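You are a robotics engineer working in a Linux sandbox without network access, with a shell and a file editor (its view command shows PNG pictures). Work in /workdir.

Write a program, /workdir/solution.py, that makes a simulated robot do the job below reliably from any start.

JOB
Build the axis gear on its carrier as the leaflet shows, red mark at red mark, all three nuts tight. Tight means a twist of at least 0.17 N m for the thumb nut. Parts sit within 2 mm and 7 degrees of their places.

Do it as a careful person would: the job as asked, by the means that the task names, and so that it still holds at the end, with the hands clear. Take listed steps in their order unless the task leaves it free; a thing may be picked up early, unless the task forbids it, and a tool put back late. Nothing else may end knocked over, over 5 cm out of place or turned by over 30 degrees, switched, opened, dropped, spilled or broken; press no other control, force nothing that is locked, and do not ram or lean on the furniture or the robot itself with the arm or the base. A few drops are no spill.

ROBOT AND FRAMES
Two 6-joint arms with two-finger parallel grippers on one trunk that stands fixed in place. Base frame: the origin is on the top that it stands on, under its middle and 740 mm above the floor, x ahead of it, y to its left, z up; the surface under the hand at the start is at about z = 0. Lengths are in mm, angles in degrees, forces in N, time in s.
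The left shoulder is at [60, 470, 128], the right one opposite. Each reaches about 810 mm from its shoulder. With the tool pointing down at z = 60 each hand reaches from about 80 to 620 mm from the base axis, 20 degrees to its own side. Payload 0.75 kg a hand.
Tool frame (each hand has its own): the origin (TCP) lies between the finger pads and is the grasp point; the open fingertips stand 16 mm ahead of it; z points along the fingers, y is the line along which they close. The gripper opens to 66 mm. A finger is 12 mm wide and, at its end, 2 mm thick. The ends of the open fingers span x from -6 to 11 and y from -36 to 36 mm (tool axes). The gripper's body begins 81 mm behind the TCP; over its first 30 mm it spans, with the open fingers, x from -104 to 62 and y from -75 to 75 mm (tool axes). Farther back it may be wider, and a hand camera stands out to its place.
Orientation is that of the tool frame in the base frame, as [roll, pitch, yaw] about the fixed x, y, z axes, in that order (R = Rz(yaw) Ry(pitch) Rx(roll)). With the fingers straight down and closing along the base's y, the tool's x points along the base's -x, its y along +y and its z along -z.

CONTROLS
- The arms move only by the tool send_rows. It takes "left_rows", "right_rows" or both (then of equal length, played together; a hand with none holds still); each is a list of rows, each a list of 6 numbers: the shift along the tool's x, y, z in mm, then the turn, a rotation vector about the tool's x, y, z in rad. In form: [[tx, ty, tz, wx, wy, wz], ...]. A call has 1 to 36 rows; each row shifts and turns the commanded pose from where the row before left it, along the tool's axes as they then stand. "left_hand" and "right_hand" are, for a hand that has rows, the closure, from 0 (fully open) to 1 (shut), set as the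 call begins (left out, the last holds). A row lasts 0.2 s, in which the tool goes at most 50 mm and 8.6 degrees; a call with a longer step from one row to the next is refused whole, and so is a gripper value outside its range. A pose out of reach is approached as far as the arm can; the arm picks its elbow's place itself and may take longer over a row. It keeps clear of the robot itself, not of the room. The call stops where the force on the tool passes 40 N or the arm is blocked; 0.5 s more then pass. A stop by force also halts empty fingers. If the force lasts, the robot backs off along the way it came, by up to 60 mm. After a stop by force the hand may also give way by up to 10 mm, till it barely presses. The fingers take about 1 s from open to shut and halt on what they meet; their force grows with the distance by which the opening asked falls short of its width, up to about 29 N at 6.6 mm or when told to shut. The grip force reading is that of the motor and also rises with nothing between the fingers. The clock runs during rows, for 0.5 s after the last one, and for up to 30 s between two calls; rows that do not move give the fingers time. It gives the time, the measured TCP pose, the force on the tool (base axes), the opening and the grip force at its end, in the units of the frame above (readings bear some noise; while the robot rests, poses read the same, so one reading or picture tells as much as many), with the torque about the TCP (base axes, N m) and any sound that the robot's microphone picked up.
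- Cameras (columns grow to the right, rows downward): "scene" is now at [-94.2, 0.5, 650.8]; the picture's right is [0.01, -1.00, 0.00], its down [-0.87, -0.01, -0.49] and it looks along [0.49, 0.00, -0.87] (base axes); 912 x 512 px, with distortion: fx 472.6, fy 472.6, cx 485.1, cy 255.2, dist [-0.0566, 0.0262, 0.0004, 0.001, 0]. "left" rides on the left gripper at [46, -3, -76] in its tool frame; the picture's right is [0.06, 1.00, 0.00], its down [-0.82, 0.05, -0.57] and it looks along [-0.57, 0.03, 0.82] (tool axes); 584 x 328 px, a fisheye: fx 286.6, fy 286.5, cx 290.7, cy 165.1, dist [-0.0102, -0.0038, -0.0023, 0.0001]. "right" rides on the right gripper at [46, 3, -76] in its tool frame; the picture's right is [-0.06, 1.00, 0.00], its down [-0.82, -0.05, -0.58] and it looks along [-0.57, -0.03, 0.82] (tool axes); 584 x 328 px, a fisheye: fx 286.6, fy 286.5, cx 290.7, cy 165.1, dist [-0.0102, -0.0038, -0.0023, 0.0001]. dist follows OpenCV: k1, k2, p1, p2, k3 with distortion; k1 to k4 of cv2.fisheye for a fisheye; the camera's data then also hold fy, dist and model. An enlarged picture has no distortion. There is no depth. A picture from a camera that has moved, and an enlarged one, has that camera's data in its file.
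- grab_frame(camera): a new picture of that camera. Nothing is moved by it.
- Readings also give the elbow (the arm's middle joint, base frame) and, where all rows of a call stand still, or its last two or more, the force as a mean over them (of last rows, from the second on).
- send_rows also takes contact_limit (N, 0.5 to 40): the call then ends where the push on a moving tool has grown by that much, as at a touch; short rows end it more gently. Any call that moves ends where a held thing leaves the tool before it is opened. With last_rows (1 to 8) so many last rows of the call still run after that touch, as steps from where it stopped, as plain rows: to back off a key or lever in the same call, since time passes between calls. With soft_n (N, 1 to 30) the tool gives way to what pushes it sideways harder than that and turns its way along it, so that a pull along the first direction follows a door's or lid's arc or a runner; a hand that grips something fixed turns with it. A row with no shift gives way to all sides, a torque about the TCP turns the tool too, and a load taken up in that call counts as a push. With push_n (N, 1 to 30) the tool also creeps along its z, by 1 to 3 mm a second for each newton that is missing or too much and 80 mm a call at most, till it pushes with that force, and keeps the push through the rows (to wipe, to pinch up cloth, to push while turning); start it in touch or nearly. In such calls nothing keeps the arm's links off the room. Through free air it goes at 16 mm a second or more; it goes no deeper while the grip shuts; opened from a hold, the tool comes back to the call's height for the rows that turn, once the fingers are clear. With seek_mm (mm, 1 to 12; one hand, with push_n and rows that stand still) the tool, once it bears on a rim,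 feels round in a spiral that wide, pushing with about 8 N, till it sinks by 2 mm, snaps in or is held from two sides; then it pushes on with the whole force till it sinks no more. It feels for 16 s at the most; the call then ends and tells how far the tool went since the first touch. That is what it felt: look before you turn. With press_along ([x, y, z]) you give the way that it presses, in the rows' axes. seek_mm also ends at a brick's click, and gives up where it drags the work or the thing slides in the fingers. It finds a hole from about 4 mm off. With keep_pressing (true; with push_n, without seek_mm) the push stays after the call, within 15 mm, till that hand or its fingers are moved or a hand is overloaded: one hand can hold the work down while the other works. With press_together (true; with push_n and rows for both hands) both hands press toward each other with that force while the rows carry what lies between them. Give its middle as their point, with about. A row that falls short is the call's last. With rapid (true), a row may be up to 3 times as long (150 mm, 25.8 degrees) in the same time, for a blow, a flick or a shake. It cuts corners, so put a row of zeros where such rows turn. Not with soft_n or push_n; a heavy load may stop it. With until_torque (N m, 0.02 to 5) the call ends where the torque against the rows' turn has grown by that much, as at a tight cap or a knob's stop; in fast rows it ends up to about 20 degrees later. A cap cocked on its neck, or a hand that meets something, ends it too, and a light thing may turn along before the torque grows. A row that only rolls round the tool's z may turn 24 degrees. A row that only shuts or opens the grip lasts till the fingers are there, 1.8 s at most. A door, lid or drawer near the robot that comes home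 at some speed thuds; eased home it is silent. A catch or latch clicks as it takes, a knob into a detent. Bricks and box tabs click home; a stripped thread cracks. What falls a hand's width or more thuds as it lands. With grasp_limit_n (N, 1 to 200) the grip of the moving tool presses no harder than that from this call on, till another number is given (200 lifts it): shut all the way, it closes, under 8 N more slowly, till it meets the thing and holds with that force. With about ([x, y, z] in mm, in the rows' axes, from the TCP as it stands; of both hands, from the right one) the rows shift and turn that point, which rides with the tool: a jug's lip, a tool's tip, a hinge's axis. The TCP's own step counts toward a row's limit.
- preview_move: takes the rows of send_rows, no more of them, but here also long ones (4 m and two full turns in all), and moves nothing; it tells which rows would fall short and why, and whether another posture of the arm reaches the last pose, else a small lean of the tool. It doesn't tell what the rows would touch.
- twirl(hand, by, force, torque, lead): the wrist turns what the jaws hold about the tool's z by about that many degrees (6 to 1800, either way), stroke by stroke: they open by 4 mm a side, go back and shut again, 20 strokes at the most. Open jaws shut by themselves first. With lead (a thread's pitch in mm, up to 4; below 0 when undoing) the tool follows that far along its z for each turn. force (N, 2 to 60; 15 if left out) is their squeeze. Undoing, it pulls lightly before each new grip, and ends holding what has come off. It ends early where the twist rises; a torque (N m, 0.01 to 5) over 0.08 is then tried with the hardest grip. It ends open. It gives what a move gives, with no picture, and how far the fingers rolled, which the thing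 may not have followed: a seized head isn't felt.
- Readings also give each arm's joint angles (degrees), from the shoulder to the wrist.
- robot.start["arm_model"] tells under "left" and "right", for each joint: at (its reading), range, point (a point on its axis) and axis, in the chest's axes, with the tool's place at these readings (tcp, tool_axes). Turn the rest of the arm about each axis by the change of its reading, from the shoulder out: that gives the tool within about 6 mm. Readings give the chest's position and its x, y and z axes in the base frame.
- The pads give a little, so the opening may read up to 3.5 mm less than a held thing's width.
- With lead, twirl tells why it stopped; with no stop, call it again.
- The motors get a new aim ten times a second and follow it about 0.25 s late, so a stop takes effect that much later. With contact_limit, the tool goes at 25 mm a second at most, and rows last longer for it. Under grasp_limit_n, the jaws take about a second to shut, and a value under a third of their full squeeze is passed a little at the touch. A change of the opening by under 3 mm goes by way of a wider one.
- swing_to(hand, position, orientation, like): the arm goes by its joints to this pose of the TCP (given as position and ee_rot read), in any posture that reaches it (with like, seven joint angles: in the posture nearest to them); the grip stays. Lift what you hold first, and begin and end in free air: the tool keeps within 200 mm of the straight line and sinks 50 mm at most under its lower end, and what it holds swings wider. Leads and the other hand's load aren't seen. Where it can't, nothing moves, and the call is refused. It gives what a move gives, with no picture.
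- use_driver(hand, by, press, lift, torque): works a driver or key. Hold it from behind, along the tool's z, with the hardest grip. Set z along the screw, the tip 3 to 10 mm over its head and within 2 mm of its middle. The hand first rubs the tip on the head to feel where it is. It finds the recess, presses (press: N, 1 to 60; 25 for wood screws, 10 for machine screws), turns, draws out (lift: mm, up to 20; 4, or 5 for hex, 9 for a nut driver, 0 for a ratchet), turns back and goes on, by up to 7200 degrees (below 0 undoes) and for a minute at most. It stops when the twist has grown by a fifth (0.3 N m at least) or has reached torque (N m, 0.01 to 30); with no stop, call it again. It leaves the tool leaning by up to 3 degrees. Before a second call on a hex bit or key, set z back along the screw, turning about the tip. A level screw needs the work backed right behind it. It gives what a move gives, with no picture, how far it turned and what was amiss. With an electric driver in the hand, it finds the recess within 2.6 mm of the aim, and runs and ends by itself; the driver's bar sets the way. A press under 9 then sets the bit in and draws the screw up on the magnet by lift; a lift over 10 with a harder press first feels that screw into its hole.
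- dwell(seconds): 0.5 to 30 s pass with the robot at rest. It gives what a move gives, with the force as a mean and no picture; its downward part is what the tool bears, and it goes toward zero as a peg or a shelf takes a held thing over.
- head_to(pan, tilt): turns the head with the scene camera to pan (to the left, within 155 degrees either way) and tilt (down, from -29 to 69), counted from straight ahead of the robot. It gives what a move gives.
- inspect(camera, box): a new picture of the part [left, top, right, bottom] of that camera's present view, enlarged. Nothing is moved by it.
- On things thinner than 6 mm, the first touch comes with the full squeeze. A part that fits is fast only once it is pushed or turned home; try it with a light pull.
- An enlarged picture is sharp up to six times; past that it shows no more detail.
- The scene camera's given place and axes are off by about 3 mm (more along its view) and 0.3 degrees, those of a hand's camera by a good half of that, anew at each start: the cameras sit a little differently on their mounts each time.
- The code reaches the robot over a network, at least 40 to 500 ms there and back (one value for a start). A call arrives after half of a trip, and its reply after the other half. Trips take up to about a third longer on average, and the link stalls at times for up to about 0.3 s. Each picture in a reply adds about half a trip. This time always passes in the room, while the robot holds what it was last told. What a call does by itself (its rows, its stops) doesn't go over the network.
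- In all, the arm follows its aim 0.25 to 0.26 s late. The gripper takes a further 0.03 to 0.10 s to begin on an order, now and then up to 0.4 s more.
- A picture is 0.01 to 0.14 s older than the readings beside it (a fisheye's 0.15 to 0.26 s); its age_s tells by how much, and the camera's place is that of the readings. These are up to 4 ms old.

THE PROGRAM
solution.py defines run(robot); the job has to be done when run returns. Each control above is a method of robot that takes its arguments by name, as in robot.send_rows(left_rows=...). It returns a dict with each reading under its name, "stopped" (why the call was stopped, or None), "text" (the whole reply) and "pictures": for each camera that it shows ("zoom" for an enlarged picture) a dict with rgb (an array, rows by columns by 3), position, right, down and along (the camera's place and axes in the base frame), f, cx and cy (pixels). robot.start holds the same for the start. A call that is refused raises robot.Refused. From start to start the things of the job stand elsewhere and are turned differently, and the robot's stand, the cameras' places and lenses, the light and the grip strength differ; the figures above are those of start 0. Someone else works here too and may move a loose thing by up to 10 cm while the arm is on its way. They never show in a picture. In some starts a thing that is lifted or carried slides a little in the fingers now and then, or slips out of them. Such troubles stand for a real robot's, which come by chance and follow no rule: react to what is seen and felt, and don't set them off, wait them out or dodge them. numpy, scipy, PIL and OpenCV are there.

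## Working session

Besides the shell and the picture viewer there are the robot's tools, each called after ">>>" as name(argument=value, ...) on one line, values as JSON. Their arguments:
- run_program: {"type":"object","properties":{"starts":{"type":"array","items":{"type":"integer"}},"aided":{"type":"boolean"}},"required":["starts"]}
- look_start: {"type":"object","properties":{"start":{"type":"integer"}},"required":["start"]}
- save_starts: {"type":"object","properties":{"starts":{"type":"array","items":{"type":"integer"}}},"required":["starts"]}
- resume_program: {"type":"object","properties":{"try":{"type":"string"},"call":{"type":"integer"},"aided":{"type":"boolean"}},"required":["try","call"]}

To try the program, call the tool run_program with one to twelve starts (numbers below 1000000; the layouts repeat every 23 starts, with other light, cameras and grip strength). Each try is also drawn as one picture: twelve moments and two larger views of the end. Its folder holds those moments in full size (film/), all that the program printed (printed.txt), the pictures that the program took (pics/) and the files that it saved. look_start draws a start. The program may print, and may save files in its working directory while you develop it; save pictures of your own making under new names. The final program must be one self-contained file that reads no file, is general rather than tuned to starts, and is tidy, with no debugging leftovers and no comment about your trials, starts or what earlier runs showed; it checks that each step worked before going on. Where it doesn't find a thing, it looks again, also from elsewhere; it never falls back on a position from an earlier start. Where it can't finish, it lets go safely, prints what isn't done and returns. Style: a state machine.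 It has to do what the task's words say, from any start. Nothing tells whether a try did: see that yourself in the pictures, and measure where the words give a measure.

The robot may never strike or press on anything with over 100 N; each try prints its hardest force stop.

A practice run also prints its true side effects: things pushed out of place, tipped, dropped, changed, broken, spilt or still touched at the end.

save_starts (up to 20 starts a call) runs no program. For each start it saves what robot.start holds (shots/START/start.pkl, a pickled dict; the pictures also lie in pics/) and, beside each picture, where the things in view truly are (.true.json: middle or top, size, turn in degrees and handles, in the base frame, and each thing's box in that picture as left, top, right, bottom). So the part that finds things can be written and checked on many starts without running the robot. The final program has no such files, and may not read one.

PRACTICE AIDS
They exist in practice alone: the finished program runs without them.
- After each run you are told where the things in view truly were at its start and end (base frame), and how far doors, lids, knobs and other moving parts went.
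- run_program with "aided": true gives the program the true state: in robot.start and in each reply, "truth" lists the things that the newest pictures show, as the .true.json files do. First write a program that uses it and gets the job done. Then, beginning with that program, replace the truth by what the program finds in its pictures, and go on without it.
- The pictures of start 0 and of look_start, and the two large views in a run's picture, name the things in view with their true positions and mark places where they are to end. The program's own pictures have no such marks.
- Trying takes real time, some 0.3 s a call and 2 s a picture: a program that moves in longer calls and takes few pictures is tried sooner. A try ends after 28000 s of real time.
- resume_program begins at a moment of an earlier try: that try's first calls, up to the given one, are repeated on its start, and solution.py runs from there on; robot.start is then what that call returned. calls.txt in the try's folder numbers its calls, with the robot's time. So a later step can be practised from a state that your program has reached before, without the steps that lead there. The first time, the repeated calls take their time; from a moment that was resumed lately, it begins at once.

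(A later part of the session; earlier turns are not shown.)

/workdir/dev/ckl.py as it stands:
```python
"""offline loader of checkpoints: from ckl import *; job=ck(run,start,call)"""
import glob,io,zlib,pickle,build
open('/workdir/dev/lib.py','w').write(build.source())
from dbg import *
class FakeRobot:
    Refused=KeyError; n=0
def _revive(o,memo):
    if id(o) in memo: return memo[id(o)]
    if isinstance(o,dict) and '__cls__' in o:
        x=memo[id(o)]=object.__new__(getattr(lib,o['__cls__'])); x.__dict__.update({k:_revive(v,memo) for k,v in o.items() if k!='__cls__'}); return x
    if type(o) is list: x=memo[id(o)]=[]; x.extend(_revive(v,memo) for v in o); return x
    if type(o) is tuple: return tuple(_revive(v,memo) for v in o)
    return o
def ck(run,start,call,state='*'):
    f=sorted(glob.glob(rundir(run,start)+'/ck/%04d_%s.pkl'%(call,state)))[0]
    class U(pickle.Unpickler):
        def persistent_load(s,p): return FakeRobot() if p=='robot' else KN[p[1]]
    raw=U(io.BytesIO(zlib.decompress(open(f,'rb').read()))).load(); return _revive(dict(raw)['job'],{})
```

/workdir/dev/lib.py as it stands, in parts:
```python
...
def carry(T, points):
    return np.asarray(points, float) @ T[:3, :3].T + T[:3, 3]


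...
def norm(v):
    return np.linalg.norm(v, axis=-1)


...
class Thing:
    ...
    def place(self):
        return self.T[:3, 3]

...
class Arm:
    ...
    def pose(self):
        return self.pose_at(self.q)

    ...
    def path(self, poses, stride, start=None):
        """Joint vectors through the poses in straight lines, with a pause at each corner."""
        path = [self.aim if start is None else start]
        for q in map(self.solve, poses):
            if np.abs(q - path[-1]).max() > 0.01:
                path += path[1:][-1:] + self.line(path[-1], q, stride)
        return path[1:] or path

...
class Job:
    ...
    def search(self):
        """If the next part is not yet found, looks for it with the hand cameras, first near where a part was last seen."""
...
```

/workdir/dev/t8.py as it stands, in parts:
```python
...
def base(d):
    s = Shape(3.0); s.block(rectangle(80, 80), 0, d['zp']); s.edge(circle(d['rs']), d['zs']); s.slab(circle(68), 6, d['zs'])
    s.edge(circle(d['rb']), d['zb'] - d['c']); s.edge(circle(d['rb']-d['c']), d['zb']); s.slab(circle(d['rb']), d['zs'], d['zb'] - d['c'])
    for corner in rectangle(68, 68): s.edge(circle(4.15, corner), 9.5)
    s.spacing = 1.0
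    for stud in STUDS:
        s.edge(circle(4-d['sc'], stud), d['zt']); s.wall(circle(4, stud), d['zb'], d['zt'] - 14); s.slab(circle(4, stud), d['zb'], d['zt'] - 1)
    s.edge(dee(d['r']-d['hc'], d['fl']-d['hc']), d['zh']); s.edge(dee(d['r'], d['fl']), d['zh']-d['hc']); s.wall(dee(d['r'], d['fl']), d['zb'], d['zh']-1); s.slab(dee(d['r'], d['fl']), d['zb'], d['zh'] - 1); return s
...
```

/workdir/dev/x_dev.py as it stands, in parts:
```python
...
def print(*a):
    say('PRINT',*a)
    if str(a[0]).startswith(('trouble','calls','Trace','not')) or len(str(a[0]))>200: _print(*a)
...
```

>>> run_program(starts=[120,122,125,126,130,133,135,136])

```text
start 120: the program ran to its end; ended at 1129 s after 587 calls; force stops 0; side effects: none; picture: runs/021_start120/film.png
truly, at the start (base frame, mm): pin ring middle [205.0, 231.0, 13.0], turned 103.0 degrees; gold cam middle [189.0, 103.0, 5.0], turned -79.0 degrees; blue disc middle [355.0, 193.0, 5.0], turned -86.0 degrees; black cam middle [103.0, 349.0, 5.0], turned -21.0 degrees; red disc middle [458.0, 350.0, 5.0], turned 10.0 degrees; ring pin middle [454.0, 44.0, 24.0], turned 148.0 degrees; ring pin middle [397.0, -214.0, 24.0], turned -36.0 degrees; ring pin middle [435.0, -73.0, 24.0], turned 147.0 degrees; ring pin middle [445.0, -354.0, 24.0], turned -37.0 degrees; ring pin middle [147.0, -148.0, 24.0], turned 174.0 degrees; ring pin middle [122.0, 36.0, 24.0], turned 48.0 degrees; ring pin middle [144.0, -219.0, 24.0], turned -111.0 degrees; roller sleeve middle [399.0, -354.0, 17.0], turned 61.0 degrees; roller sleeve middle [441.0, -179.0, 17.0], turned -93.0 degrees; roller sleeve middle [153.0, -33.0, 17.0], turned 31.0 degrees; carrier cover middle [552.0, -284.0, 11.0], turned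 -97.0 degrees
truly, at the end (base frame, mm): pin ring middle [305.0, 20.0, 31.0], turned -90.0 degrees; gold cam middle [305.0, 17.0, 37.0], turned -90.0 degrees; blue disc middle [305.0, 17.0, 37.0], turned -150.0 degrees; red disc middle [305.0, 23.0, 47.0], turned -29.0 degrees; ring pin middle [346.0, -13.0, 42.0], turned 132.0 degrees; ring pin middle [282.0, 67.0, 42.0], turned 26.0 degrees; ring pin middle [305.0, -32.0, 42.0], turned 177.0 degrees; ring pin middle [265.0, -13.0, 42.0], turned -9.0 degrees; ring pin middle [328.0, 67.0, 42.0], turned -170.0 degrees; ring pin middle [355.0, 32.0, 42.0], turned 5.0 degrees; ring pin middle [254.0, 31.0, 42.0], turned -124.0 degrees; roller sleeve middle [291.0, -4.0, 49.0], turned 114.0 degrees; roller sleeve middle [291.0, 45.0, 49.0], turned -33.0 degrees; roller sleeve middle [333.0, 20.0, 49.0], turned 78.0 degrees; carrier cover middle [312.0, 20.0, 77.0], turned -90.0 degrees; thumb nut middle [291.0, -4.0, 86.0], turned 68.0 degrees
trouble: the thumb nut is not between the fingers
trouble: the thumb nut sits badly
trouble: the thumb nut is not between the fingers
trouble: the thumb nut sits badly
calls 587 real 1454 s left 0

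start 122: the program ran to its end; ended at 1042 s after 588 calls; force stops 0; side effects: none; picture: runs/021_start122/film.png
truly, at the start (base frame, mm): pin ring middle [156.0, 244.0, 13.0], turned 94.0 degrees; gold cam middle [418.0, 450.0, 5.0], turned -25.0 degrees; blue disc middle [213.0, 485.0, 5.0], turned 172.0 degrees; black cam middle [290.0, 240.0, 5.0], turned -22.0 degrees; red disc middle [376.0, 336.0, 5.0], turned -177.0 degrees; ring pin middle [376.0, -62.0, 24.0], turned 36.0 degrees; ring pin middle [80.0, 16.0, 24.0], turned -171.0 degrees; ring pin middle [133.0, -40.0, 24.0], turned -67.0 degrees; ring pin middle [91.0, -276.0, 24.0], turned 17.0 degrees; ring pin middle [363.0, 44.0, 24.0], turned 173.0 degrees; ring pin middle [375.0, -14.0, 24.0], turned 144.0 degrees; ring pin middle [82.0, -21.0, 24.0], turned 107.0 degrees; roller sleeve middle [143.0, -80.0, 17.0], turned -9.0 degrees; roller sleeve middle [464.0, -265.0, 17.0], turned -121.0 degrees; roller sleeve middle [136.0, 38.0, 17.0], turned -164.0 degrees; carrier cover middle [391.0, -144.0, 11.0], turned -100.0 degrees
truly, at the end (base frame, mm): pin ring middle [255.0, 70.0, 31.0], turned -90.0 degrees; blue disc middle [255.0, 67.0, 37.0], turned 30.0 degrees; black cam middle [255.0, 73.0, 47.0], turned -89.0 degrees; red disc middle [255.0, 73.0, 47.0], turned 150.0 degrees; ring pin middle [306.0, 81.0, 42.0], turned -6.0 degrees; ring pin middle [232.0, 117.0, 42.0], turned 110.0 degrees; ring pin middle [278.0, 117.0, 42.0], turned -51.0 degrees; ring pin middle [214.0, 38.0, 42.0], turned -110.0 degrees; ring pin middle [255.0, 17.0, 42.0], turned 159.0 degrees; ring pin middle [295.0, 37.0, 42.0], turned 145.0 degrees; ring pin middle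 [204.0, 82.0, 42.0], turned 64.0 degrees; roller sleeve middle [241.0, 94.0, 49.0], turned -39.0 degrees; roller sleeve middle [241.0, 46.0, 49.0], turned -108.0 degrees; roller sleeve middle [283.0, 70.0, 49.0], turned -129.0 degrees; carrier cover middle [262.0, 70.0, 77.0], turned -91.0 degrees; thumb nut middle [283.0, 70.0, 86.0], turned -111.0 degrees
trouble: the left arm was stopped: stopped in row 9 (left hand): the held thing left the tool; the commanded pose is now the measured one
trouble: the sleeve is not seen in the hand
trouble: the right arm was stopped: stopped in row 8 (right hand): the held thing left the tool; the commanded pose is now the measured one
calls 588 real 1415 s left 0

start 125: the program ran to its end; ended at 1578 s after 891 calls; force stops 0; side effects: none; picture: runs/021_start125/film.png
truly, at the start (base frame, mm): pin ring middle [329.0, 184.0, 13.0], turned -81.0 degrees; gold cam middle [148.0, -74.0, 5.0], turned 3.0 degrees; blue disc middle [67.0, 148.0, 5.0], turned -174.0 degrees; black cam middle [170.0, 171.0, 5.0], turned 30.0 degrees; red disc middle [302.0, 378.0, 5.0], turned -2.0 degrees; ring pin middle [240.0, -120.0, 24.0], turned 147.0 degrees; ring pin middle [386.0, -353.0, 24.0], turned 63.0 degrees; ring pin middle [179.0, -318.0, 24.0], turned 151.0 degrees; ring pin middle [376.0, -153.0, 24.0], turned 32.0 degrees; ring pin middle [367.0, -201.0, 24.0], turned 20.0 degrees; ring pin middle [175.0, -126.0, 24.0], turned -119.0 degrees; ring pin middle [430.0, -413.0, 24.0], turned 11.0 degrees; roller sleeve middle [424.0, -168.0, 17.0], turned -123.0 degrees; roller sleeve middle [173.0, 37.0, 17.0], turned 149.0 degrees; roller sleeve middle [477.0, -40.0, 17.0], turned 26.0 degrees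; carrier cover middle [469.0, -322.0, 11.0], turned 21.0 degrees
truly, at the end (base frame, mm): pin ring middle [305.0, -30.0, 31.0], turned -90.0 degrees; gold cam middle [305.0, -33.0, 37.0], turned -90.0 degrees; blue disc middle [305.0, -33.0, 37.0], turned -150.0 degrees; black cam middle [305.0, -27.0, 47.0], turned -91.0 degrees; red disc middle [305.0, -27.0, 47.0], turned -29.0 degrees; ring pin middle [255.0, -18.0, 42.0], turned -174.0 degrees; ring pin middle [356.0, -18.0, 42.0], turned 78.0 degrees; ring pin middle [328.0, 17.0, 42.0], turned 152.0 degrees; ring pin middle [305.0, -82.0, 42.0], turned 28.0 degrees; ring pin middle [265.0, -62.0, 42.0], turned -122.0 degrees; ring pin middle [346.0, -63.0, 42.0], turned -117.0 degrees; ring pin middle [283.0, 17.0, 42.0], turned 83.0 degrees; roller sleeve middle [291.0, -54.0, 49.0], turned -107.0 degrees; roller sleeve middle [291.0, -6.0, 49.0], turned 150.0 degrees; roller sleeve middle [333.0, -30.0, 49.0], turned 12.0 degrees; carrier cover middle [302.0, -24.0, 77.0], turned 30.0 degrees
trouble: the ring is not seen in the hand
trouble: the left arm was stopped: stopped in row 14 (left hand): the held thing left the tool; the commanded pose is now the measured one
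trouble: the left arm was stopped: stopped in row 10 (left hand): the held thing left the tool; the commanded pose is now the measured one
trouble: the left arm was stopped: stopped in row 9 (left hand): the held thing left the tool; the commanded pose is now the measured one
trouble: injected drop
trouble: the right arm was stopped: stopped in row 9 (right hand): the held thing left the tool; the commanded pose is now the measured one
trouble: the right arm was stopped: stopped in row 10 (right hand): the held thing left the tool; the commanded pose is now the measured one
trouble: the right arm was stopped: stopped in row 11 (right hand): the held thing left the tool; the commanded pose is now the measured one
trouble: injected drop
trouble: the grip missed the inverted thumb nut
trouble: the right arm was stopped: None
trouble: the right arm was stopped: None
trouble: the right arm was stopped: None
trouble: the right arm was stopped: None
trouble: the right arm was stopped: None
trouble: the right arm was stopped: None
trouble: the right arm was stopped: None
trouble: the right arm was stopped: None
trouble: the right arm was stopped: None
calls 891 real 2109 s left 1

start 126: the program ran to its end; ended at 1204 s after 666 calls; force stops 0; side effects: none; picture: runs/021_start126/film.png
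truly, at the start (base frame, mm): pin ring middle [261.0, 171.0, 13.0], turned 171.0 degrees; gold cam middle [496.0, 96.0, 5.0], turned -76.0 degrees; blue disc middle [173.0, 331.0, 5.0], turned 68.0 degrees; black cam middle [413.0, 167.0, 5.0], turned 130.0 degrees; red disc middle [447.0, 345.0, 5.0], turned -102.0 degrees; ring pin middle [419.0, 80.0, 24.0], turned -16.0 degrees; ring pin middle [90.0, -21.0, 24.0], turned -115.0 degrees; ring pin middle [481.0, -99.0, 24.0], turned 61.0 degrees; ring pin middle [126.0, -261.0, 24.0], turned -156.0 degrees; ring pin middle [194.0, 40.0, 24.0], turned -140.0 degrees; ring pin middle [489.0, -363.0, 24.0], turned -167.0 degrees; ring pin middle [58.0, -298.0, 24.0], turned -4.0 degrees; roller sleeve middle [129.0, -131.0, 17.0], turned -147.0 degrees; roller sleeve middle [359.0, -191.0, 17.0], turned -126.0 degrees; roller sleeve middle [406.0, 26.0, 17.0], turned -94.0 degrees; carrier cover middle [420.0, -70.0, 11.0], turned 81.0 degrees
truly, at the end (base frame, mm): 
trouble: injected drop
trouble: injected drop
trouble: a pose is out of reach
trouble: the pin is not where it was
calls 666 real 1569 s left 0

start 130: the program ran to its end; ended at 2202 s after 1647 calls; force stops 0; side effects: none; picture: runs/021_start130/film.png
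truly, at the start (base frame, mm): pin ring middle [123.0, 143.0, 13.0], turned 65.0 degrees; gold cam middle [363.0, 150.0, 5.0], turned 80.0 degrees; blue disc middle [243.0, 329.0, 5.0], turned 5.0 degrees; black cam middle [415.0, 399.0, 5.0], turned 159.0 degrees; red disc middle [388.0, 250.0, 5.0], turned -113.0 degrees; ring pin middle [72.0, -284.0, 24.0], turned -64.0 degrees; ring pin middle [322.0, -334.0, 24.0], turned -25.0 degrees; ring pin middle [429.0, 69.0, 24.0], turned -88.0 degrees; ring pin middle [184.0, -37.0, 24.0], turned -166.0 degrees; ring pin middle [175.0, 18.0, 24.0], turned -91.0 degrees; ring pin middle [473.0, -221.0, 24.0], turned 136.0 degrees; ring pin middle [377.0, -90.0, 24.0], turned -117.0 degrees; roller sleeve middle [116.0, -260.0, 17.0], turned -176.0 degrees; roller sleeve middle [100.0, -222.0, 17.0], turned 95.0 degrees; roller sleeve middle [168.0, -347.0, 17.0], turned 38.0 degrees; carrier cover middle [446.0, -131.0, 11.0], turned 167.0 degrees
truly, at the end (base frame, mm): pin ring middle [305.0, 20.0, 31.0], turned -90.0 degrees; gold cam middle [305.0, 17.0, 37.0], turned -91.0 degrees; blue disc middle [305.0, 17.0, 37.0], turned -89.0 degrees; black cam middle [305.0, 23.0, 47.0], turned -88.0 degrees; red disc middle [305.0, 23.0, 47.0], turned -149.0 degrees; ring pin middle [254.0, 31.0, 42.0], turned 177.0 degrees; ring pin middle [282.0, 67.0, 42.0], turned 50.0 degrees; ring pin middle [346.0, -13.0, 42.0], turned -100.0 degrees; ring pin middle [305.0, -32.0, 42.0], turned -179.0 degrees; ring pin middle [356.0, 32.0, 42.0], turned -13.0 degrees; ring pin middle [328.0, 67.0, 42.0], turned 164.0 degrees; ring pin middle [264.0, -13.0, 42.0], turned 103.0 degrees; roller sleeve middle [291.0, 44.0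, 49.0], turned -163.0 degrees; roller sleeve middle [291.0, -4.0, 49.0], turned 53.0 degrees; carrier cover middle [301.0, 14.0, 77.0], turned 150.0 degrees; thumb nut middle [291.0, 44.0, 86.0], turned 85.0 degrees
trouble: injected drop
trouble: injected drop
trouble: the thumb nut is not seen in the hand
trouble: the thumb nut is not where it was
trouble: no thumb nut can be taken
trouble: no thumb nut can be taken
trouble: no thumb nut can be taken
trouble: no thumb nut can be taken
trouble: no thumb nut can be taken
trouble: no thumb nut can be taken
trouble: no thumb nut can be taken
trouble: no thumb nut can be taken
trouble: no thumb nut can be taken
trouble: no thumb nut can be taken
calls 1647 real 2695 s left 1

start 133: the program ran to its end; ended at 1175 s after 679 calls; force stops 0; side effects: none; picture: runs/021_start133/film.png
truly, at the start (base frame, mm): pin ring middle [128.0, 268.0, 13.0], turned 12.0 degrees; gold cam middle [430.0, 275.0, 5.0], turned 95.0 degrees; blue disc middle [381.0, 428.0, 5.0], turned -23.0 degrees; black cam middle [103.0, 57.0, 5.0], turned 51.0 degrees; red disc middle [552.0, 363.0, 5.0], turned -18.0 degrees; ring pin middle [152.0, -12.0, 24.0], turned 38.0 degrees; ring pin middle [510.0, -217.0, 24.0], turned -175.0 degrees; ring pin middle [318.0, 228.0, 24.0], turned 32.0 degrees; ring pin middle [99.0, -154.0, 24.0], turned -84.0 degrees; ring pin middle [395.0, -248.0, 24.0], turned -19.0 degrees; ring pin middle [385.0, 190.0, 24.0], turned -171.0 degrees; ring pin middle [192.0, 44.0, 24.0], turned -5.0 degrees; roller sleeve middle [430.0, 48.0, 17.0], turned -55.0 degrees; roller sleeve middle [443.0, -12.0, 17.0], turned 42.0 degrees; roller sleeve middle [187.0, -16.0, 17.0], turned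 31.0 degrees; carrier cover middle [444.0, -110.0, 11.0], turned -80.0 degrees
truly, at the end (base frame, mm): pin ring middle [305.0, 70.0, 31.0], turned -89.0 degrees; gold cam middle [305.0, 67.0, 37.0], turned -90.0 degrees; blue disc middle [305.0, 67.0, 37.0], turned -29.0 degrees; red disc middle [305.0, 73.0, 47.0], turned -89.0 degrees; ring pin middle [305.0, 18.0, 42.0], turned 50.0 degrees; ring pin middle [254.0, 81.0, 42.0], turned -134.0 degrees; ring pin middle [355.0, 82.0, 42.0], turned 80.0 degrees; ring pin middle [327.0, 117.0, 42.0], turned -50.0 degrees; ring pin middle [282.0, 117.0, 42.0], turned -130.0 degrees; ring pin middle [346.0, 38.0, 42.0], turned 177.0 degrees; ring pin middle [265.0, 38.0, 42.0], turned 94.0 degrees; roller sleeve middle [333.0, 70.0, 49.0], turned 34.0 degrees; roller sleeve middle [291.0, 46.0, 49.0], turned 71.0 degrees; roller sleeve middle [291.0, 94.0, 49.0], turned 18.0 degrees; carrier cover middle [312.0, 71.0, 77.0], turned -90.0 degrees; thumb nut middle [291.0, 94.0, 86.0], turned 6.0 degrees
trouble: no black cam can be taken
trouble: injected drop
trouble: injected drop
calls 679 real 1615 s left 0

start 135: the program ran to its end; ended at 1662 s after 1189 calls; force stops 0; side effects: none; picture: runs/021_start135/film.png
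truly, at the start (base frame, mm): pin ring middle [257.0, 205.0, 13.0], turned 169.0 degrees; gold cam middle [111.0, 99.0, 5.0], turned -22.0 degrees; blue disc middle [439.0, 183.0, 5.0], turned 127.0 degrees; black cam middle [579.0, 305.0, 5.0], turned 75.0 degrees; red disc middle [320.0, 383.0, 5.0], turned 2.0 degrees; ring pin middle [412.0, -114.0, 24.0], turned -178.0 degrees; ring pin middle [503.0, -166.0, 24.0], turned 133.0 degrees; ring pin middle [454.0, -17.0, 24.0], turned 48.0 degrees; ring pin middle [398.0, -144.0, 24.0], turned 144.0 degrees; ring pin middle [102.0, -152.0, 24.0], turned -123.0 degrees; ring pin middle [352.0, -329.0, 24.0], turned -169.0 degrees; ring pin middle [174.0, 91.0, 24.0], turned 159.0 degrees; roller sleeve middle [191.0, 47.0, 17.0], turned 135.0 degrees; roller sleeve middle [397.0, -284.0, 17.0], turned 98.0 degrees; roller sleeve middle [142.0, -338.0, 17.0], turned -64.0 degrees; carrier cover middle [141.0, -73.0, 11.0], turned -26.0 degrees
truly, at the end (base frame, mm): pin ring middle [311.0, 22.0, 41.0], turned -81.0 degrees; gold cam middle [111.0, 99.0, 5.0], turned -22.0 degrees; blue disc middle [439.0, 183.0, 5.0], turned 127.0 degrees; black cam middle [579.0, 305.0, 5.0], turned 75.0 degrees; red disc middle [320.0, 383.0, 5.0], turned 2.0 degrees; ring pin middle [412.0, -114.0, 24.0], turned -178.0 degrees; ring pin middle [503.0, -166.0, 24.0], turned 133.0 degrees; ring pin middle [454.0, -17.0, 24.0], turned 48.0 degrees; ring pin middle [398.0, -144.0, 24.0], turned 144.0 degrees; ring pin middle [102.0, -152.0, 24.0], turned -123.0 degrees; ring pin middle [352.0, -329.0, 24.0], turned -169.0 degrees; ring pin middle [174.0, 91.0, 24.0], turned 159.0 degrees; roller sleeve middle [191.0,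 47.0, 17.0], turned 135.0 degrees; roller sleeve middle [397.0, -284.0, 17.0], turned 98.0 degrees; roller sleeve middle [142.0, -338.0, 17.0], turned -64.0 degrees; carrier cover middle [141.0, -73.0, 11.0], turned -26.0 degrees
trouble: the left arm was stopped: stopped in row 21 (left hand): the held thing left the tool; the commanded pose is now the measured one
trouble: no ring can be taken
trouble: no ring can be taken
trouble: no ring can be taken
trouble: no ring can be taken
trouble: no ring can be taken
trouble: no ring can be taken
trouble: no ring can be taken
trouble: no ring can be taken
trouble: no ring can be taken
calls 1189 real 2031 s left 19

start 136: the program ran to its end; ended at 495 s after 309 calls; force stops 0; side effects: none; picture: runs/021_start136/film.png
truly, at the start (base frame, mm): pin ring middle [181.0, 221.0, 13.0], turned 12.0 degrees; gold cam middle [327.0, 357.0, 5.0], turned 129.0 degrees; blue disc middle [201.0, 441.0, 5.0], turned 105.0 degrees; black cam middle [387.0, 231.0, 5.0], turned -114.0 degrees; red disc middle [434.0, 382.0, 5.0], turned -70.0 degrees; ring pin middle [442.0, 35.0, 24.0], turned 173.0 degrees; ring pin middle [485.0, -246.0, 24.0], turned -166.0 degrees; ring pin middle [430.0, -150.0, 24.0], turned -178.0 degrees; ring pin middle [387.0, -84.0, 24.0], turned 148.0 degrees; ring pin middle [381.0, -121.0, 24.0], turned -18.0 degrees; ring pin middle [467.0, -87.0, 24.0], turned 171.0 degrees; ring pin middle [378.0, -357.0, 24.0], turned -34.0 degrees; roller sleeve middle [550.0, -214.0, 17.0], turned 49.0 degrees; roller sleeve middle [411.0, -235.0, 17.0], turned -142.0 degrees; roller sleeve middle [421.0, -83.0, 17.0], turned -4.0 degrees; carrier cover middle [159.0, 56.0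, 11.0], turned -85.0 degrees
truly, at the end (base frame, mm): pin ring middle [305.0, 20.0, 31.0], turned -90.0 degrees; gold cam middle [305.0, 17.0, 37.0], turned -89.0 degrees; blue disc middle [305.0, 17.0, 37.0], turned 30.0 degrees; black cam middle [305.0, 23.0, 47.0], turned -95.0 degrees; red disc middle [305.0, 22.0, 47.0], turned -92.0 degrees; ring pin middle [442.0, 35.0, 24.0], turned 173.0 degrees; ring pin middle [485.0, -246.0, 24.0], turned -166.0 degrees; ring pin middle [430.0, -150.0, 24.0], turned -178.0 degrees; ring pin middle [387.0, -84.0, 24.0], turned 148.0 degrees; ring pin middle [381.0, -121.0, 24.0], turned -18.0 degrees; ring pin middle [467.0, -87.0, 24.0], turned 171.0 degrees; ring pin middle [378.0, -357.0, 24.0], turned -34.0 degrees; roller sleeve middle [291.0, 45.0, 49.0], turned 5.0 degrees; roller sleeve middle [333.0, 20.0, 49.0], turned 7.0 degrees; roller sleeve middle [150.0, -318.0, 7.0], turned 160.0 degrees; carrier cover middle [159.0, 56.0, 11.0], turned -85.0 degrees
trouble: the left arm was stopped: stopped in row 8 (left hand): the held thing left the tool; the commanded pose is now the measured one
trouble: injected drop
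trouble: the right arm was stopped: None
trouble: the right arm was stopped: None
trouble: the right arm was stopped: None
trouble: the right arm was stopped: None
trouble: the right arm was stopped: None
trouble: the right arm was stopped: None
trouble: the right arm was stopped: None
trouble: the right arm was stopped: None
trouble: the right arm was stopped: None
trouble: the right arm was stopped: None
trouble: the right arm was stopped: None
trouble: the right arm was stopped: None
calls 309 real 798 s left 12
```

```bash
cd /workdir; grep -n -m1 -B22 -A14 "stopped: None" runs/021_start136/trace.txt | grep -v "   fit" | cut -c1-420; echo ------; grep -n -m1 -B22 -A6 "stopped: None" runs/021_start125/trace.txt | grep -v "   fit" | cut -c1-420
```

```text
411-[219 342]   look 77
412-[219 342]     best sleeve share 0.72 n 163 [ 0.08 -0.1   0.18 -0.1   0.07 -0.  ] rivals 0.72@3 0.44@6 0.39@10
414-[220 345]   miss [-0.31  0.22 -0.8 ] dq [ 0.05  0.29 -0.38 -0.02  0.31 -0.21] F [1.2 2.5 2.6]
415-[221 348]   miss [-0.26 -0.25  1.32] dq [ 0.05 -0.21  0.15 -0.08 -0.   -0.22] F [0.7 0.5 2.8]
416-[221 348] == release sleeve
417-[222 349]   grip 20.9 -> 20.9 0.1
418-[223 350] == check sleeve
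419-[225 351]   look 78
421-[225 351]     best sleeve share 0.52 n 253 [-0.14 -0.42  1.18 -0.05  0.21 -0.  ] rivals 0.52@2 0.48@1 0.44@10
422-[225 351]   SEAT sleeve [-0.14 -0.42  1.18 -0.05  0.21 -0.  ]
423-[225 351] == choose sleeve
424-[225 351] == approach sleeve right lean -10 cost 17.3 relay [ 120.   -310.59    0.  ] lying sleeve [391.63 -99.93   0.  ]
425-[228 358]   look 79
426-[228 358] == grasp sleeve
427-[229 361]   miss [ 1.3   0.24 -0.85] dq [-0.04  0.12 -0.05 -0.17 -0.27  0.  ] F [1.7 1.2 1.2]
428-[230 362]   grip 0 -> 33.4 33.0
429-[230 362] == set_down sleeve
430-[233 367]   look 80
431-[233 367]     best lying sleeve share 0.95 n 78 [-0.8   0.74 -1.88 -0.17 -0.28  0.72] rivals 0.91@1 0.92@1 0.55@9
432-[234 370]   TEXT send_rows None | right hand out of reach, approached as far as the arm can: row 9 (row 9: the arm would meet the robot's body; short by 4.0 mm and 0.0 degrees) / right joints allow a turn about the tool's z of: [240.0, -110.0]
433:[234 370] PRINT trouble: the right arm was stopped: None
434-[234 370] == recover sleeve
435-[234 370] == set_down sleeve
436-[239 377]   look 81
437-[239 377]     best lying sleeve share 0.87 n 89 [-0.28  0.64 -0.16  3.04 -0.24 -0.03] rivals 0.67@1 0.49@3
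438-[240 380]   TEXT send_rows None | right hand out of reach, approached as far as the arm can: row 9 (row 9: the arm would meet the robot's body; short by 4.0 mm and 0.0 degrees) / right joints allow a turn about the tool's z of: [230.0, -110.0]
439-[240 380] PRINT trouble: the right arm was stopped: None
440-[240 380] == recover sleeve
441-[240 380] == set_down sleeve
442-[245 387]   look 82
443-[245 387]     best lying sleeve share 0.88 n 90 [ 0.06 -0.07  0.03 -0.02 -0.14 -0.1 ] rivals 0.89@2 0.65@1 0.91@1
444-[246 390]   TEXT send_rows None | right hand out of reach, approached as far as the arm can: row 9 (row 9: the arm would meet the robot's body; short by 4.0 mm and 0.0 degrees) / right joints allow a turn about the tool's z of: [230.0, -110.0]
445-[246 390] PRINT trouble: the right arm was stopped: None
446-[246 390] == recover sleeve
447-[246 390] == set_down sleeve
------
1242-[681 1273]   FOUND inverted thumb nut 432 -257 0 s0.76 || rest lying thumb nut 0.41 lying thumb nut 0.41
1243-[681 1273] == calibrate thumb nut
1244-[681 1273] == search thumb nut
1245-[681 1273] == choose thumb nut
1246-[681 1273] == approach thumb nut right lean 50 cost 31.4 relay [ 157.5 -330.     0. ] inverted thumb nut [ 431.59 -256.54    0.  ]
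1247-[684 1295]   look 215
1248-[684 1295]     best inverted thumb nut share 0.50 n 199 [ 0.84 -0.62  0.45  0.01 -0.06 -0.  ] rivals 0.31@3
1249-[684 1295] == grasp thumb nut
1250-[685 1298]   miss [-2.39  1.96 -1.61] dq [ 0.44 -0.36  0.91  0.1  -0.76  0.51] F [1.7 0.4 2.2]
1251-[686 1301]   miss [-0.41  0.32 -0.29] dq [-0.03 -0.25  0.33  0.31 -0.37 -0.08] F [ 0.9 -0.3  2.4]
1252-[687 1303]   grip 0 -> 12.5 21.7
1253-[687 1303] == set_down thumb nut
1254-[690 1310]   look 216
1255-[690 1310]     best inverted thumb nut share 0.62 n 155 [ 0.83  0.14  0.41 -0.21 -1.08  0.  ] rivals 0.47@1
1256-[692 1314]   grip 30 -> 27.9 0.0
1257-[693 1316] == choose thumb nut
1258-[693 1316] == approach thumb nut right lean -33 cost 11.2 relay [ 420. -330.    0.] lying thumb nut [ 157.5 -330.     0. ]
1259-[696 1322]   look 217
1260-[696 1322]     best lying thumb nut share 0.64 n 214 [-10.49   1.28   0.41   0.    -0.    -0.39] rivals 0.21@12 0.29@6
1261-[696 1322] == grasp thumb nut
1262-[697 1325]   TEXT send_rows None | right hand out of reach, approached as far as the arm can: row 8 (row 8: the arm would meet the robot's body; short by 7.0 mm and 0.0 degrees) / right joints allow a turn about the tool's z of: [130.0, -210.0]
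1263:[697 1325] PRINT trouble: the right arm was stopped: None
1264-[697 1325] == recover thumb nut
1265-[698 1326]   grip 34.8 -> 34.8 0.2
1266-[698 1326] == survey thumb nut
```

View /workdir/runs/021_start126/film.png

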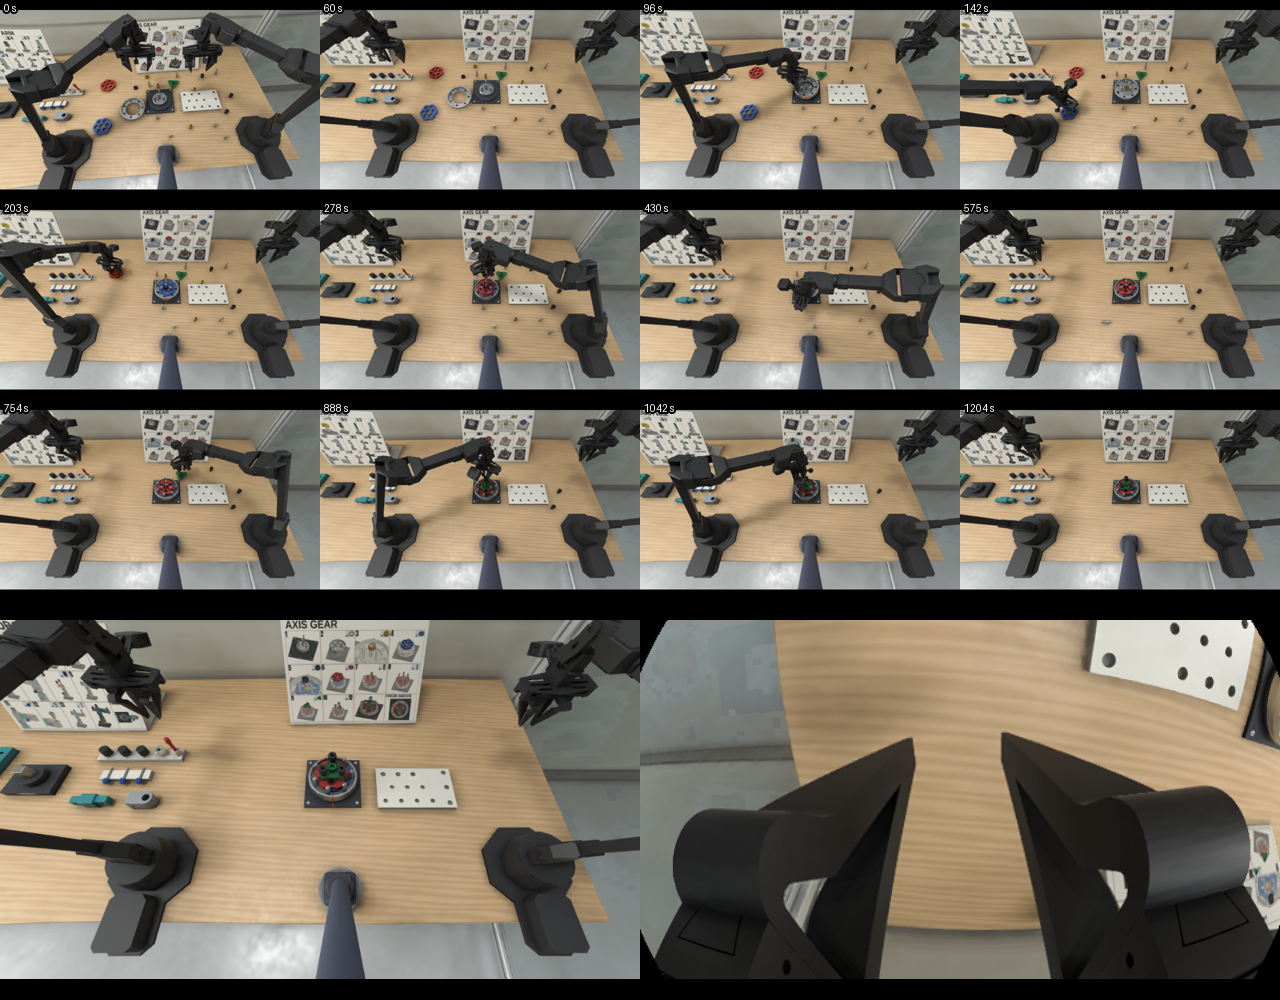

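```bash
cd /workdir/dev; cat > t36.py <<'EOF'
from ckl import *
import re,sys,os
for d in sorted(sum([glob.glob('/workdir/runs/%03d_start*'%int(a)) for a in sys.argv[1:]],[])):
    if not os.path.exists(d+'/trace.txt'): continue
    run,st=int(d.split('/')[-1][:3]),int(d.split('start')[-1]); L=open(d+'/trace.txt').read().splitlines(); carries=0
    for i,l in enumerate(L):
        carries+= '== bring' in l or '== set_down' in l
        if 'PRINT trouble' in l and ('left the tool' in l or 'not seen in the hand' in l):
            call=int(l[1:].split()[0]); job=ck(run,st,call,'recover'); a=job.arm; p=job.plan
            state=[x for x in L[:i] if '] ==' in x][-1].split('==')[1][:22]
            at=carry(a.pose,job.held[:3,3]) if job.held is not None else a.pose[:3,3]
            row=re.search(r'row (\d+)',l)
            print(run,st,'carry',carries,state,'row',row and row[1],'from',p.part.place[:2].round(),'hand moved %.0f'%norm((at-p.part.place)[:2]),'z %.0f'%at[2],'to base %.0f'%norm((at-job.room.base.place)[:2]),'whole %.0f'%norm((p.goal[:3,3]-p.part.place)[:2]),'w',a.width)
EOF
python t36.py 17 18 19 20 21
```

```text
17 1 carry 3  bring blue disc row 9 from [284. 466.] hand moved 2 z 64 to base 393 whole 398 w 0.0
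17 1 carry 21  insert thumb nut row 5 from [120.  75.] hand moved 221 z 96 to base 30 whole 219 w 0.4
17 6 carry 15  insert pin row None from [ 306. -136.] hand moved 1 z 55 to base 53 whole 0 w 10.2
19 108 carry 3  bring gold cam row 9 from [257. 238.] hand moved 3 z 60 to base 219 whole 224 w 0.1
19 108 carry 5  bring blue disc row 11 from [292. 422.] hand moved 44 z 70 to base 357 whole 404 w 0.0
19 109 carry 3  bring blue disc row 9 from [201. 429.] hand moved 4 z 66 to base 416 whole 423 w 0.2
20 122 carry 1  bring ring row 9 from [158. 246.] hand moved 2 z 65 to base 199 whole 201 w 0.1
20 122 carry 3  bring gold cam row 12 from [422. 450.] hand moved 117 z 74 to base 296 whole 416 w 0.0
20 122 carry 16  bring pin row 11 from [ 81. -19.] hand moved 54 z 55 to base 157 whole 160 w 0.0
21 122 carry 1  bring ring row 9 from [158. 246.] hand moved 3 z 65 to base 199 whole 201 w 0.0
21 122 carry 8  bring sleeve row None from [143. -78.] hand moved 199 z 97 to base 28 whole 200 w 12.7
21 122 carry 18  bring pin row 8 from [  90. -273.] hand moved 4 z 63 to base 378 whole 335 w 0.0
21 125 carry 1  bring ring row None from [334. 183.] hand moved 172 z 46 to base 84 whole 216 w 15.9
21 125 carry 2  set_down ring row 14 from [334. 183.] hand moved 85 z 87 to base 142 whole 53 w 0.1
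21 125 carry 3  bring ring row 10 from [318. 114.] hand moved 3 z 84 to base 143 whole 146 w 0.1
21 125 carry 4  insert ring row 9 from [325. 130.] hand moved 164 z 50 to base 2 whole 163 w 0.0
21 125 carry 13  bring pin row 9 from [ 372. -203.] hand moved 5 z 58 to base 178 whole 140 w 0.1
21 125 carry 19  bring pin row 10 from [ 123. -155.] hand moved 24 z 64 to base 203 whole 192 w 0.0
21 125 carry 22  bring pin row 11 from [ 122. -154.] hand moved 49 z 62 to base 176 whole 173 w 0.1
21 130 carry 20  bring thumb nut row None from [120. -40.] hand moved 223 z 99 to base 29 whole 221 w 20.5
21 135 carry 1  bring ring row 21 from [258. 206.] hand moved 190 z 52 to base 5 whole 191 w 0.1
21 136 carry 3  bring blue disc row 8 from [204. 441.] hand moved 3 z 60 to base 432 whole 437 w 0.1
```

```bash
cd /workdir/dev; grep -n "injected drop" ../runs/021_start130/trace.txt; awk '/injected drop/{n++} n>=2' ../runs/021_start130/trace.txt | grep -v "   fit\|turn pos\|back pos\|  miss\|look" | cut -c1-250 | awk '/inverted thumb nut/{p=1} p' | grep -n "" | sed -n '1,75p'
```

```text
310:[201 326] PRINT trouble: injected drop
595:[388 629] PRINT trouble: injected drop
```

```bash
cd /workdir/dev; awk '/injected drop/{n++} n>=2' ../runs/021_start130/trace.txt | grep -v "   fit\|turn pos\|back pos\|  miss\|look" | cut -c1-230 | awk '/FOUND/{k++} {print}' | sed -n '1,200p' | grep -v "== screw\|== tighten\|== release\|== check\|== choose\|== calib" | head -70; echo; grep -v "   fit" ../runs/021_start125/trace.txt | sed -n '/== approach ring/,/== approach gold/p' | cut -c1-220 | head -90
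```

```text
[388 629] PRINT trouble: injected drop
[388 629] == recover thumb nut
[389 630]   grip 33 -> 33.1 0.1
[389 630] == survey thumb nut
[404 634]   FOUND thumb nut 61 -196 0 s0.79 | thumb nut 421 -308 0 s0.77 || rest 
[404 634] == search thumb nut
[404 634] == approach thumb nut right lean 0 cost 13.3 relay [120.   -38.82   0.  ] thumb nut [ 421.09 -308.      0.  ]
[407 651]     best thumb nut share 0.63 n 167 [ 2.17  0.42 -0.03 -0.01 -0.    0.  ] rivals 
[407 651] == grasp thumb nut
[409 655]   grip 0 -> 20.6 32.9
[409 655] == set_down thumb nut
[412 662]     best thumb nut share 0.79 n 108 [ 0.72  0.64 -0.33 -0.16 -0.06  0.  ] rivals 0.36@12 0.42@8
[414 666]   grip 33 -> 32.5 0.0
[415 668] == approach thumb nut left lean 0 cost 5.8  thumb nut [120.   -38.82   0.  ]
[419 676]     best thumb nut share 0.66 n 169 [-1.   -0.23  0.28 -0.    0.   -0.  ] rivals 
[419 676] == grasp thumb nut
[421 680]   grip 0 -> 20.5 33.1
[421 680] == bring thumb nut
[424 685]     best thumb nut share 0.23 n 135 [-7.76 -0.34 -0.34 -1.44 -9.38 -0.1 ] rivals 0.15@7 0.30@23 0.22@17
[424 685] PRINT trouble: the thumb nut is not seen in the hand
[424 685] == recover thumb nut
[424 685] == set_down thumb nut
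[427 692]     best thumb nut share 0.53 n 126 [ 1.37  1.99  1.16 -0.38  1.81 -0.  ] rivals 0.20@9 0.27@7 0.23@12
[429 696]   grip 33 -> 32.1 0.0
[430 697] == approach thumb nut left lean 0 cost 9.8  thumb nut [157.5  116.47   0.  ]
[433 700]     best thumb nut share 0.65 n 168 [-0.09  0.71 -0.08 -0.01  0.01  0.  ] rivals 
[433 700] == grasp thumb nut
[435 704]   grip 0 -> 20.6 32.9
[435 704] == bring thumb nut
[438 709]     best thumb nut share 0.58 n 116 [ 1.03  1.33 -0.13 -0.58  0.23  0.  ] rivals 0.45@2 0.27@9
[438 709] == insert thumb nut
[441 713]     best thumb nut share 0.49 n 122 [-0.32  0.2  -0.03 -0.08 -0.1   0.  ] rivals 0.29@14 0.45@1 0.30@13
[444 718]     best thumb nut share 0.55 n 127 [-0.25  0.33  0.3   0.3  -0.06  0.  ] rivals 0.40@2 0.32@15 0.37@2
[444 718]   STUD True [-0.8   0.19  7.42]
[472 798] TWISTS [0.27]
[473 799]   grip 28.8 -> 28.6 0.0
[476 801]     best thumb nut share 0.61 n 156 [-1.33 -0.24 -1.06  0.21 -0.47 -0.  ] rivals 0.28@7
[476 801]   SEAT thumb nut [-1.33 -0.24 -1.06  0.21 -0.47 -0.  ]
[476 801] == approach thumb nut right lean 0 cost 9.0 relay [120.   -38.82   0.  ] thumb nut [  61.4  -196.47    0.  ]
[480 810]     best thumb nut share 0.63 n 166 [ 1.38 -0.97 -1.05 -0.01 -0.01  0.  ] rivals 
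[480 810] == grasp thumb nut
[482 813]   grip 0 -> 20.6 32.7
[482 813] == set_down thumb nut
[485 819]     best thumb nut share 0.78 n 107 [ 1.05  0.53 -0.03 -0.09 -0.05  0.  ] rivals 0.38@13 0.37@11
[487 824]   grip 33 -> 32.9 0.1
[488 825] == approach thumb nut left lean 0 cost 1.5  thumb nut [120.   -38.82   0.  ]
[492 833]     best thumb nut share 0.01 n 167 [ 0.19 -0.42 -0.02  0.   -0.   -0.  ] rivals 0.02@6 0.02@10 0.02@5
[492 833] PRINT trouble: the thumb nut is not where it was
[492 833] == recover thumb nut
[493 834]   grip 33 -> 32.3 0.0
[493 834] == survey thumb nut
[508 840]   FOUND thumb nut 114 52 0 s0.80 | lying thumb nut 22 -38 0 s0.41 || rest 
[508 840] == search thumb nut
[508 840] == approach thumb nut left lean 0 cost 5.5  thumb nut [114.35  52.27   0.  ]
[511 856]     best thumb nut share 0.65 n 168 [ 0.61 -1.87  0.03 -0.02 -0.   -0.  ] rivals 
[511 856] == grasp thumb nut
[513 860]   grip 0 -> 20.4 33.4
[513 860] == bring thumb nut
[516 865]     best thumb nut share 0.62 n 125 [ 0.9   1.77  0.21 -0.39  0.04 -0.  ] rivals 0.23@10 0.24@10 0.24@12
[516 865] == insert thumb nut
[519 869]     best thumb nut share 0.55 n 126 [ 0.11  0.18  0.32  0.01 -0.03  0.  ] rivals 0.31@6 0.36@8 0.50@1
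[522 874]     best thumb nut share 0.59 n 120 [-0.32 -0.1   0.12  0.25 -0.17  0.  ] rivals 0.28@14 0.34@9
[522 874]   STUD True [-0.53  0.24  6.6 ]
[556 957] TWISTS [0.25]
[557 958]   grip 28.8 -> 28.4 0.1
[560 961]     best thumb nut share 0.61 n 155 [-1.22  0.02 -0.96 -0.24  0.24  0.  ] rivals 0.31@5
[560 961]   SEAT thumb nut [-1.22  0.02 -0.96 -0.24  0.24  0.  ]
[560 961] PRINT trouble: no thumb nut can be taken
[560 961] == recover thumb nut
[561 962]   grip 33 -> 33.3 0.1

[50 86] == approach ring left lean 0 cost 2.0  ring [334.63 181.71   0.  ]
[53 91]   look 23
[53 91]     best ring share 0.55 n 520 [-0.68  1.46 -1.31  0.03  0.03 -0.22] rivals 0.25@4
[53 91] == grasp ring
[54 94]   miss [ 1.15 -0.07  0.13] dq [-0.14  0.19 -0.32  0.1   0.23 -0.02] F [1.3 0.  2. ]
[55 95]   grip 0 -> 5.5 21.7
[55 95] == bring ring
[58 101]   look 24
[58 101]     best ring share 0.10 n 462 [ 0.14 -0.81  0.28  0.17 -0.32  0.86] rivals 0.12@18 0.13@15 0.11@14
[58 101] PRINT trouble: the ring is not seen in the hand
[58 101] == recover ring
[58 101] == set_down ring
[59 106]   TEXT send_rows stopped in row 14 (left hand): the held thing left the tool; the commanded pose is now the measured one | left joints allow a turn about the tool's z of: [180.0, -160.0] / stopped in row 14 (lef
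[59 106] PRINT trouble: the left arm was stopped: stopped in row 14 (left hand): the held thing left the tool; the commanded pose is now the measured one
[59 106] == recover ring
[60 108]   grip 14 -> 14.0 0.0
[60 108] == survey ring
[77 114]   FOUND blue disc 72 146 0 s0.93 | red disc 307 376 0 s0.93 | black cam 176 169 0 s0.87 | gold cam 153 -76 0 s0.86 | cover 477 -331 0 s0.82 | sleeve 482 -42 0 s0.82 | sleeve 430 -170 0 s0.81 | thumb nut 486 -224
[77 114] == calibrate ring
[77 114] == search ring
[77 114] == choose ring
[77 114] == approach ring left lean 0 cost 2.1  ring [321.61 112.36   0.  ]
[80 149]   look 38
[80 149]     best ring share 0.38 n 499 [-3.76  0.86  1.23  0.01  0.02 -1.6 ] rivals 0.23@3 0.26@4
[80 149] == grasp ring
[81 152]   miss [ 0.41 -0.33 -0.53] dq [ 0.01  0.1  -0.04 -0.03 -0.13 -0.12] F [ 0.5 -0.8  2. ]
[82 153]   grip 0 -> 5.9 21.9
[82 153] == bring ring
[83 156]   TEXT send_rows stopped in row 10 (left hand): the held thing left the tool; the commanded pose is now the measured one | left joints allow a turn about the tool's z of: [200.0, -140.0] / stopped in row 10 (lef
[83 156] PRINT trouble: the left arm was stopped: stopped in row 10 (left hand): the held thing left the tool; the commanded pose is now the measured one
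[83 156] == recover ring
[84 157]   grip 14 -> 13.9 0.1
[84 157] == survey ring
[101 163]   FOUND blue disc 72 146 0 s0.93 | red disc 307 376 0 s0.93 | black cam 176 169 0 s0.87 | gold cam 153 -76 0 s0.86 | ring 325 130 0 s0.84 | cover 477 -331 0 s0.82 | sleeve 430 -170 0 s0.82 | sleeve 482 -42 0 s0
[101 163] == calibrate ring
[101 163] == search ring
[101 163] == choose ring
[101 163] == approach ring left lean 0 cost 2.1  ring [324.62 129.85   0.  ]
[104 198]   look 52
[104 198]     best ring share 0.55 n 500 [ 0.09  0.   -0.81  0.04  0.06  0.32] rivals 
[104 198] == grasp ring
[105 201]   miss [-0.59  0.03 -0.05] dq [ 0.06 -0.11  0.17  0.03 -0.17 -0.03] F [ 0.6 -1.   1.5]
[106 202]   grip 0 -> 5.4 21.9
[106 202] == bring ring
[109 208]   look 53
[109 208]     best ring share 0.56 n 433 [-1.83  3.82 -3.99  1.58  4.52  1.59] rivals 0.17@6 0.54@1
[109 208] == insert ring
[110 212]   miss [-1.32  2.15 -7.82] dq [ 0.01  0.73  0.1   0.11  0.2  -0.12] F [ 0.8 -1.8 -0.8]
[111 215]   miss [-0.1   0.27 -1.06] dq [ 0.    0.03  0.15  0.   -0.15  0.05] F [ 1.8 -1.8 -1.8]
[113 216]   look 54
[113 216]     best ring share 0.55 n 416 [-0.72 -0.84 -0.53 -0.31  0.57 -0.45] rivals 0.51@2
[114 220]   miss [ 0.38 -0.01  2.82] dq [-0.01 -0.3   0.01 -0.01  0.    0.32] F [ 0.9 -0.9 -0.6]
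[115 223]   miss [0.64 0.72 2.7 ] dq [ 0.01 -0.38  0.21 -0.21 -0.06  0.3 ] F [-0.3  0.9 -0.9]
[116 227]   miss [ 0.23 -0.18  3.93] dq [ 0.07 -0.52  0.24 -0.19 -0.19  0.26] F [ 0.4 -1.4  0. ]
[117 230]   miss [ 1.6 -0.3  3.2] dq [-0.04 -0.18 -0.22 -0.25  0.12  0.23] F [ 0.7 -0.2 -0.5]
[118 232]   miss [1.26 0.96 0.72] dq [-0.12 -0.2   0.25 -0.1  -0.17  0.01] F [ 1.9 -2.4 -0.8]
[119 235]   miss [1.2  0.7  1.72] dq [-0.15 -0.23  0.09  0.01  0.02 -0.12] F [0.1 0.6 0.4]
[121 237]   look 55
[121 237]     best ring share 0.58 n 388 [ -2.65  -0.41 -11.21   0.67   6.74  -0.65] rivals 0.18@11 0.28@6
[122 241]   miss [-0.74 -0.91  2.04] dq [ 0.2  -0.14 -0.06 -0.24  0.06  0.14] F [ 1.7 -1.8  0.8]
[123 242]   miss [-1.22 -1.2   5.8 ] dq [ 0.3  -0.39 -0.37 -0.3   0.64  0.03] F [ 0.  -1.7  9.7]
[124 245]   TEXT send_rows stopped in row 9 (left hand): the held thing left the tool; the commanded pose is now the measured one | left joints allow a turn about the tool's z of: [140.0, -210.0] / stopped in row 9 (left
[124 245] PRINT trouble: the left arm was stopped: stopped in row 9 (left hand): the held thing left the tool; the commanded pose is now the measured one
[124 245] == recover ring
[124 245] == release ring
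[125 246]   grip 12 -> 12.0 0.1
[126 248] == check ring
[128 249]   look 56
[128 249]     best ring share 0.55 n 471 [-0.41  0.02  0.91  0.39  0.27 -0.27] rivals 0.24@5
[128 249]   SEAT ring [-0.41  0.02  0.91  0.39  0.27 -0.27]
[128 249] == choose gold cam
[128 249] == approach gold cam right lean -10 cost 2.6  gold cam [153.16 -76.24   0.  ]
```

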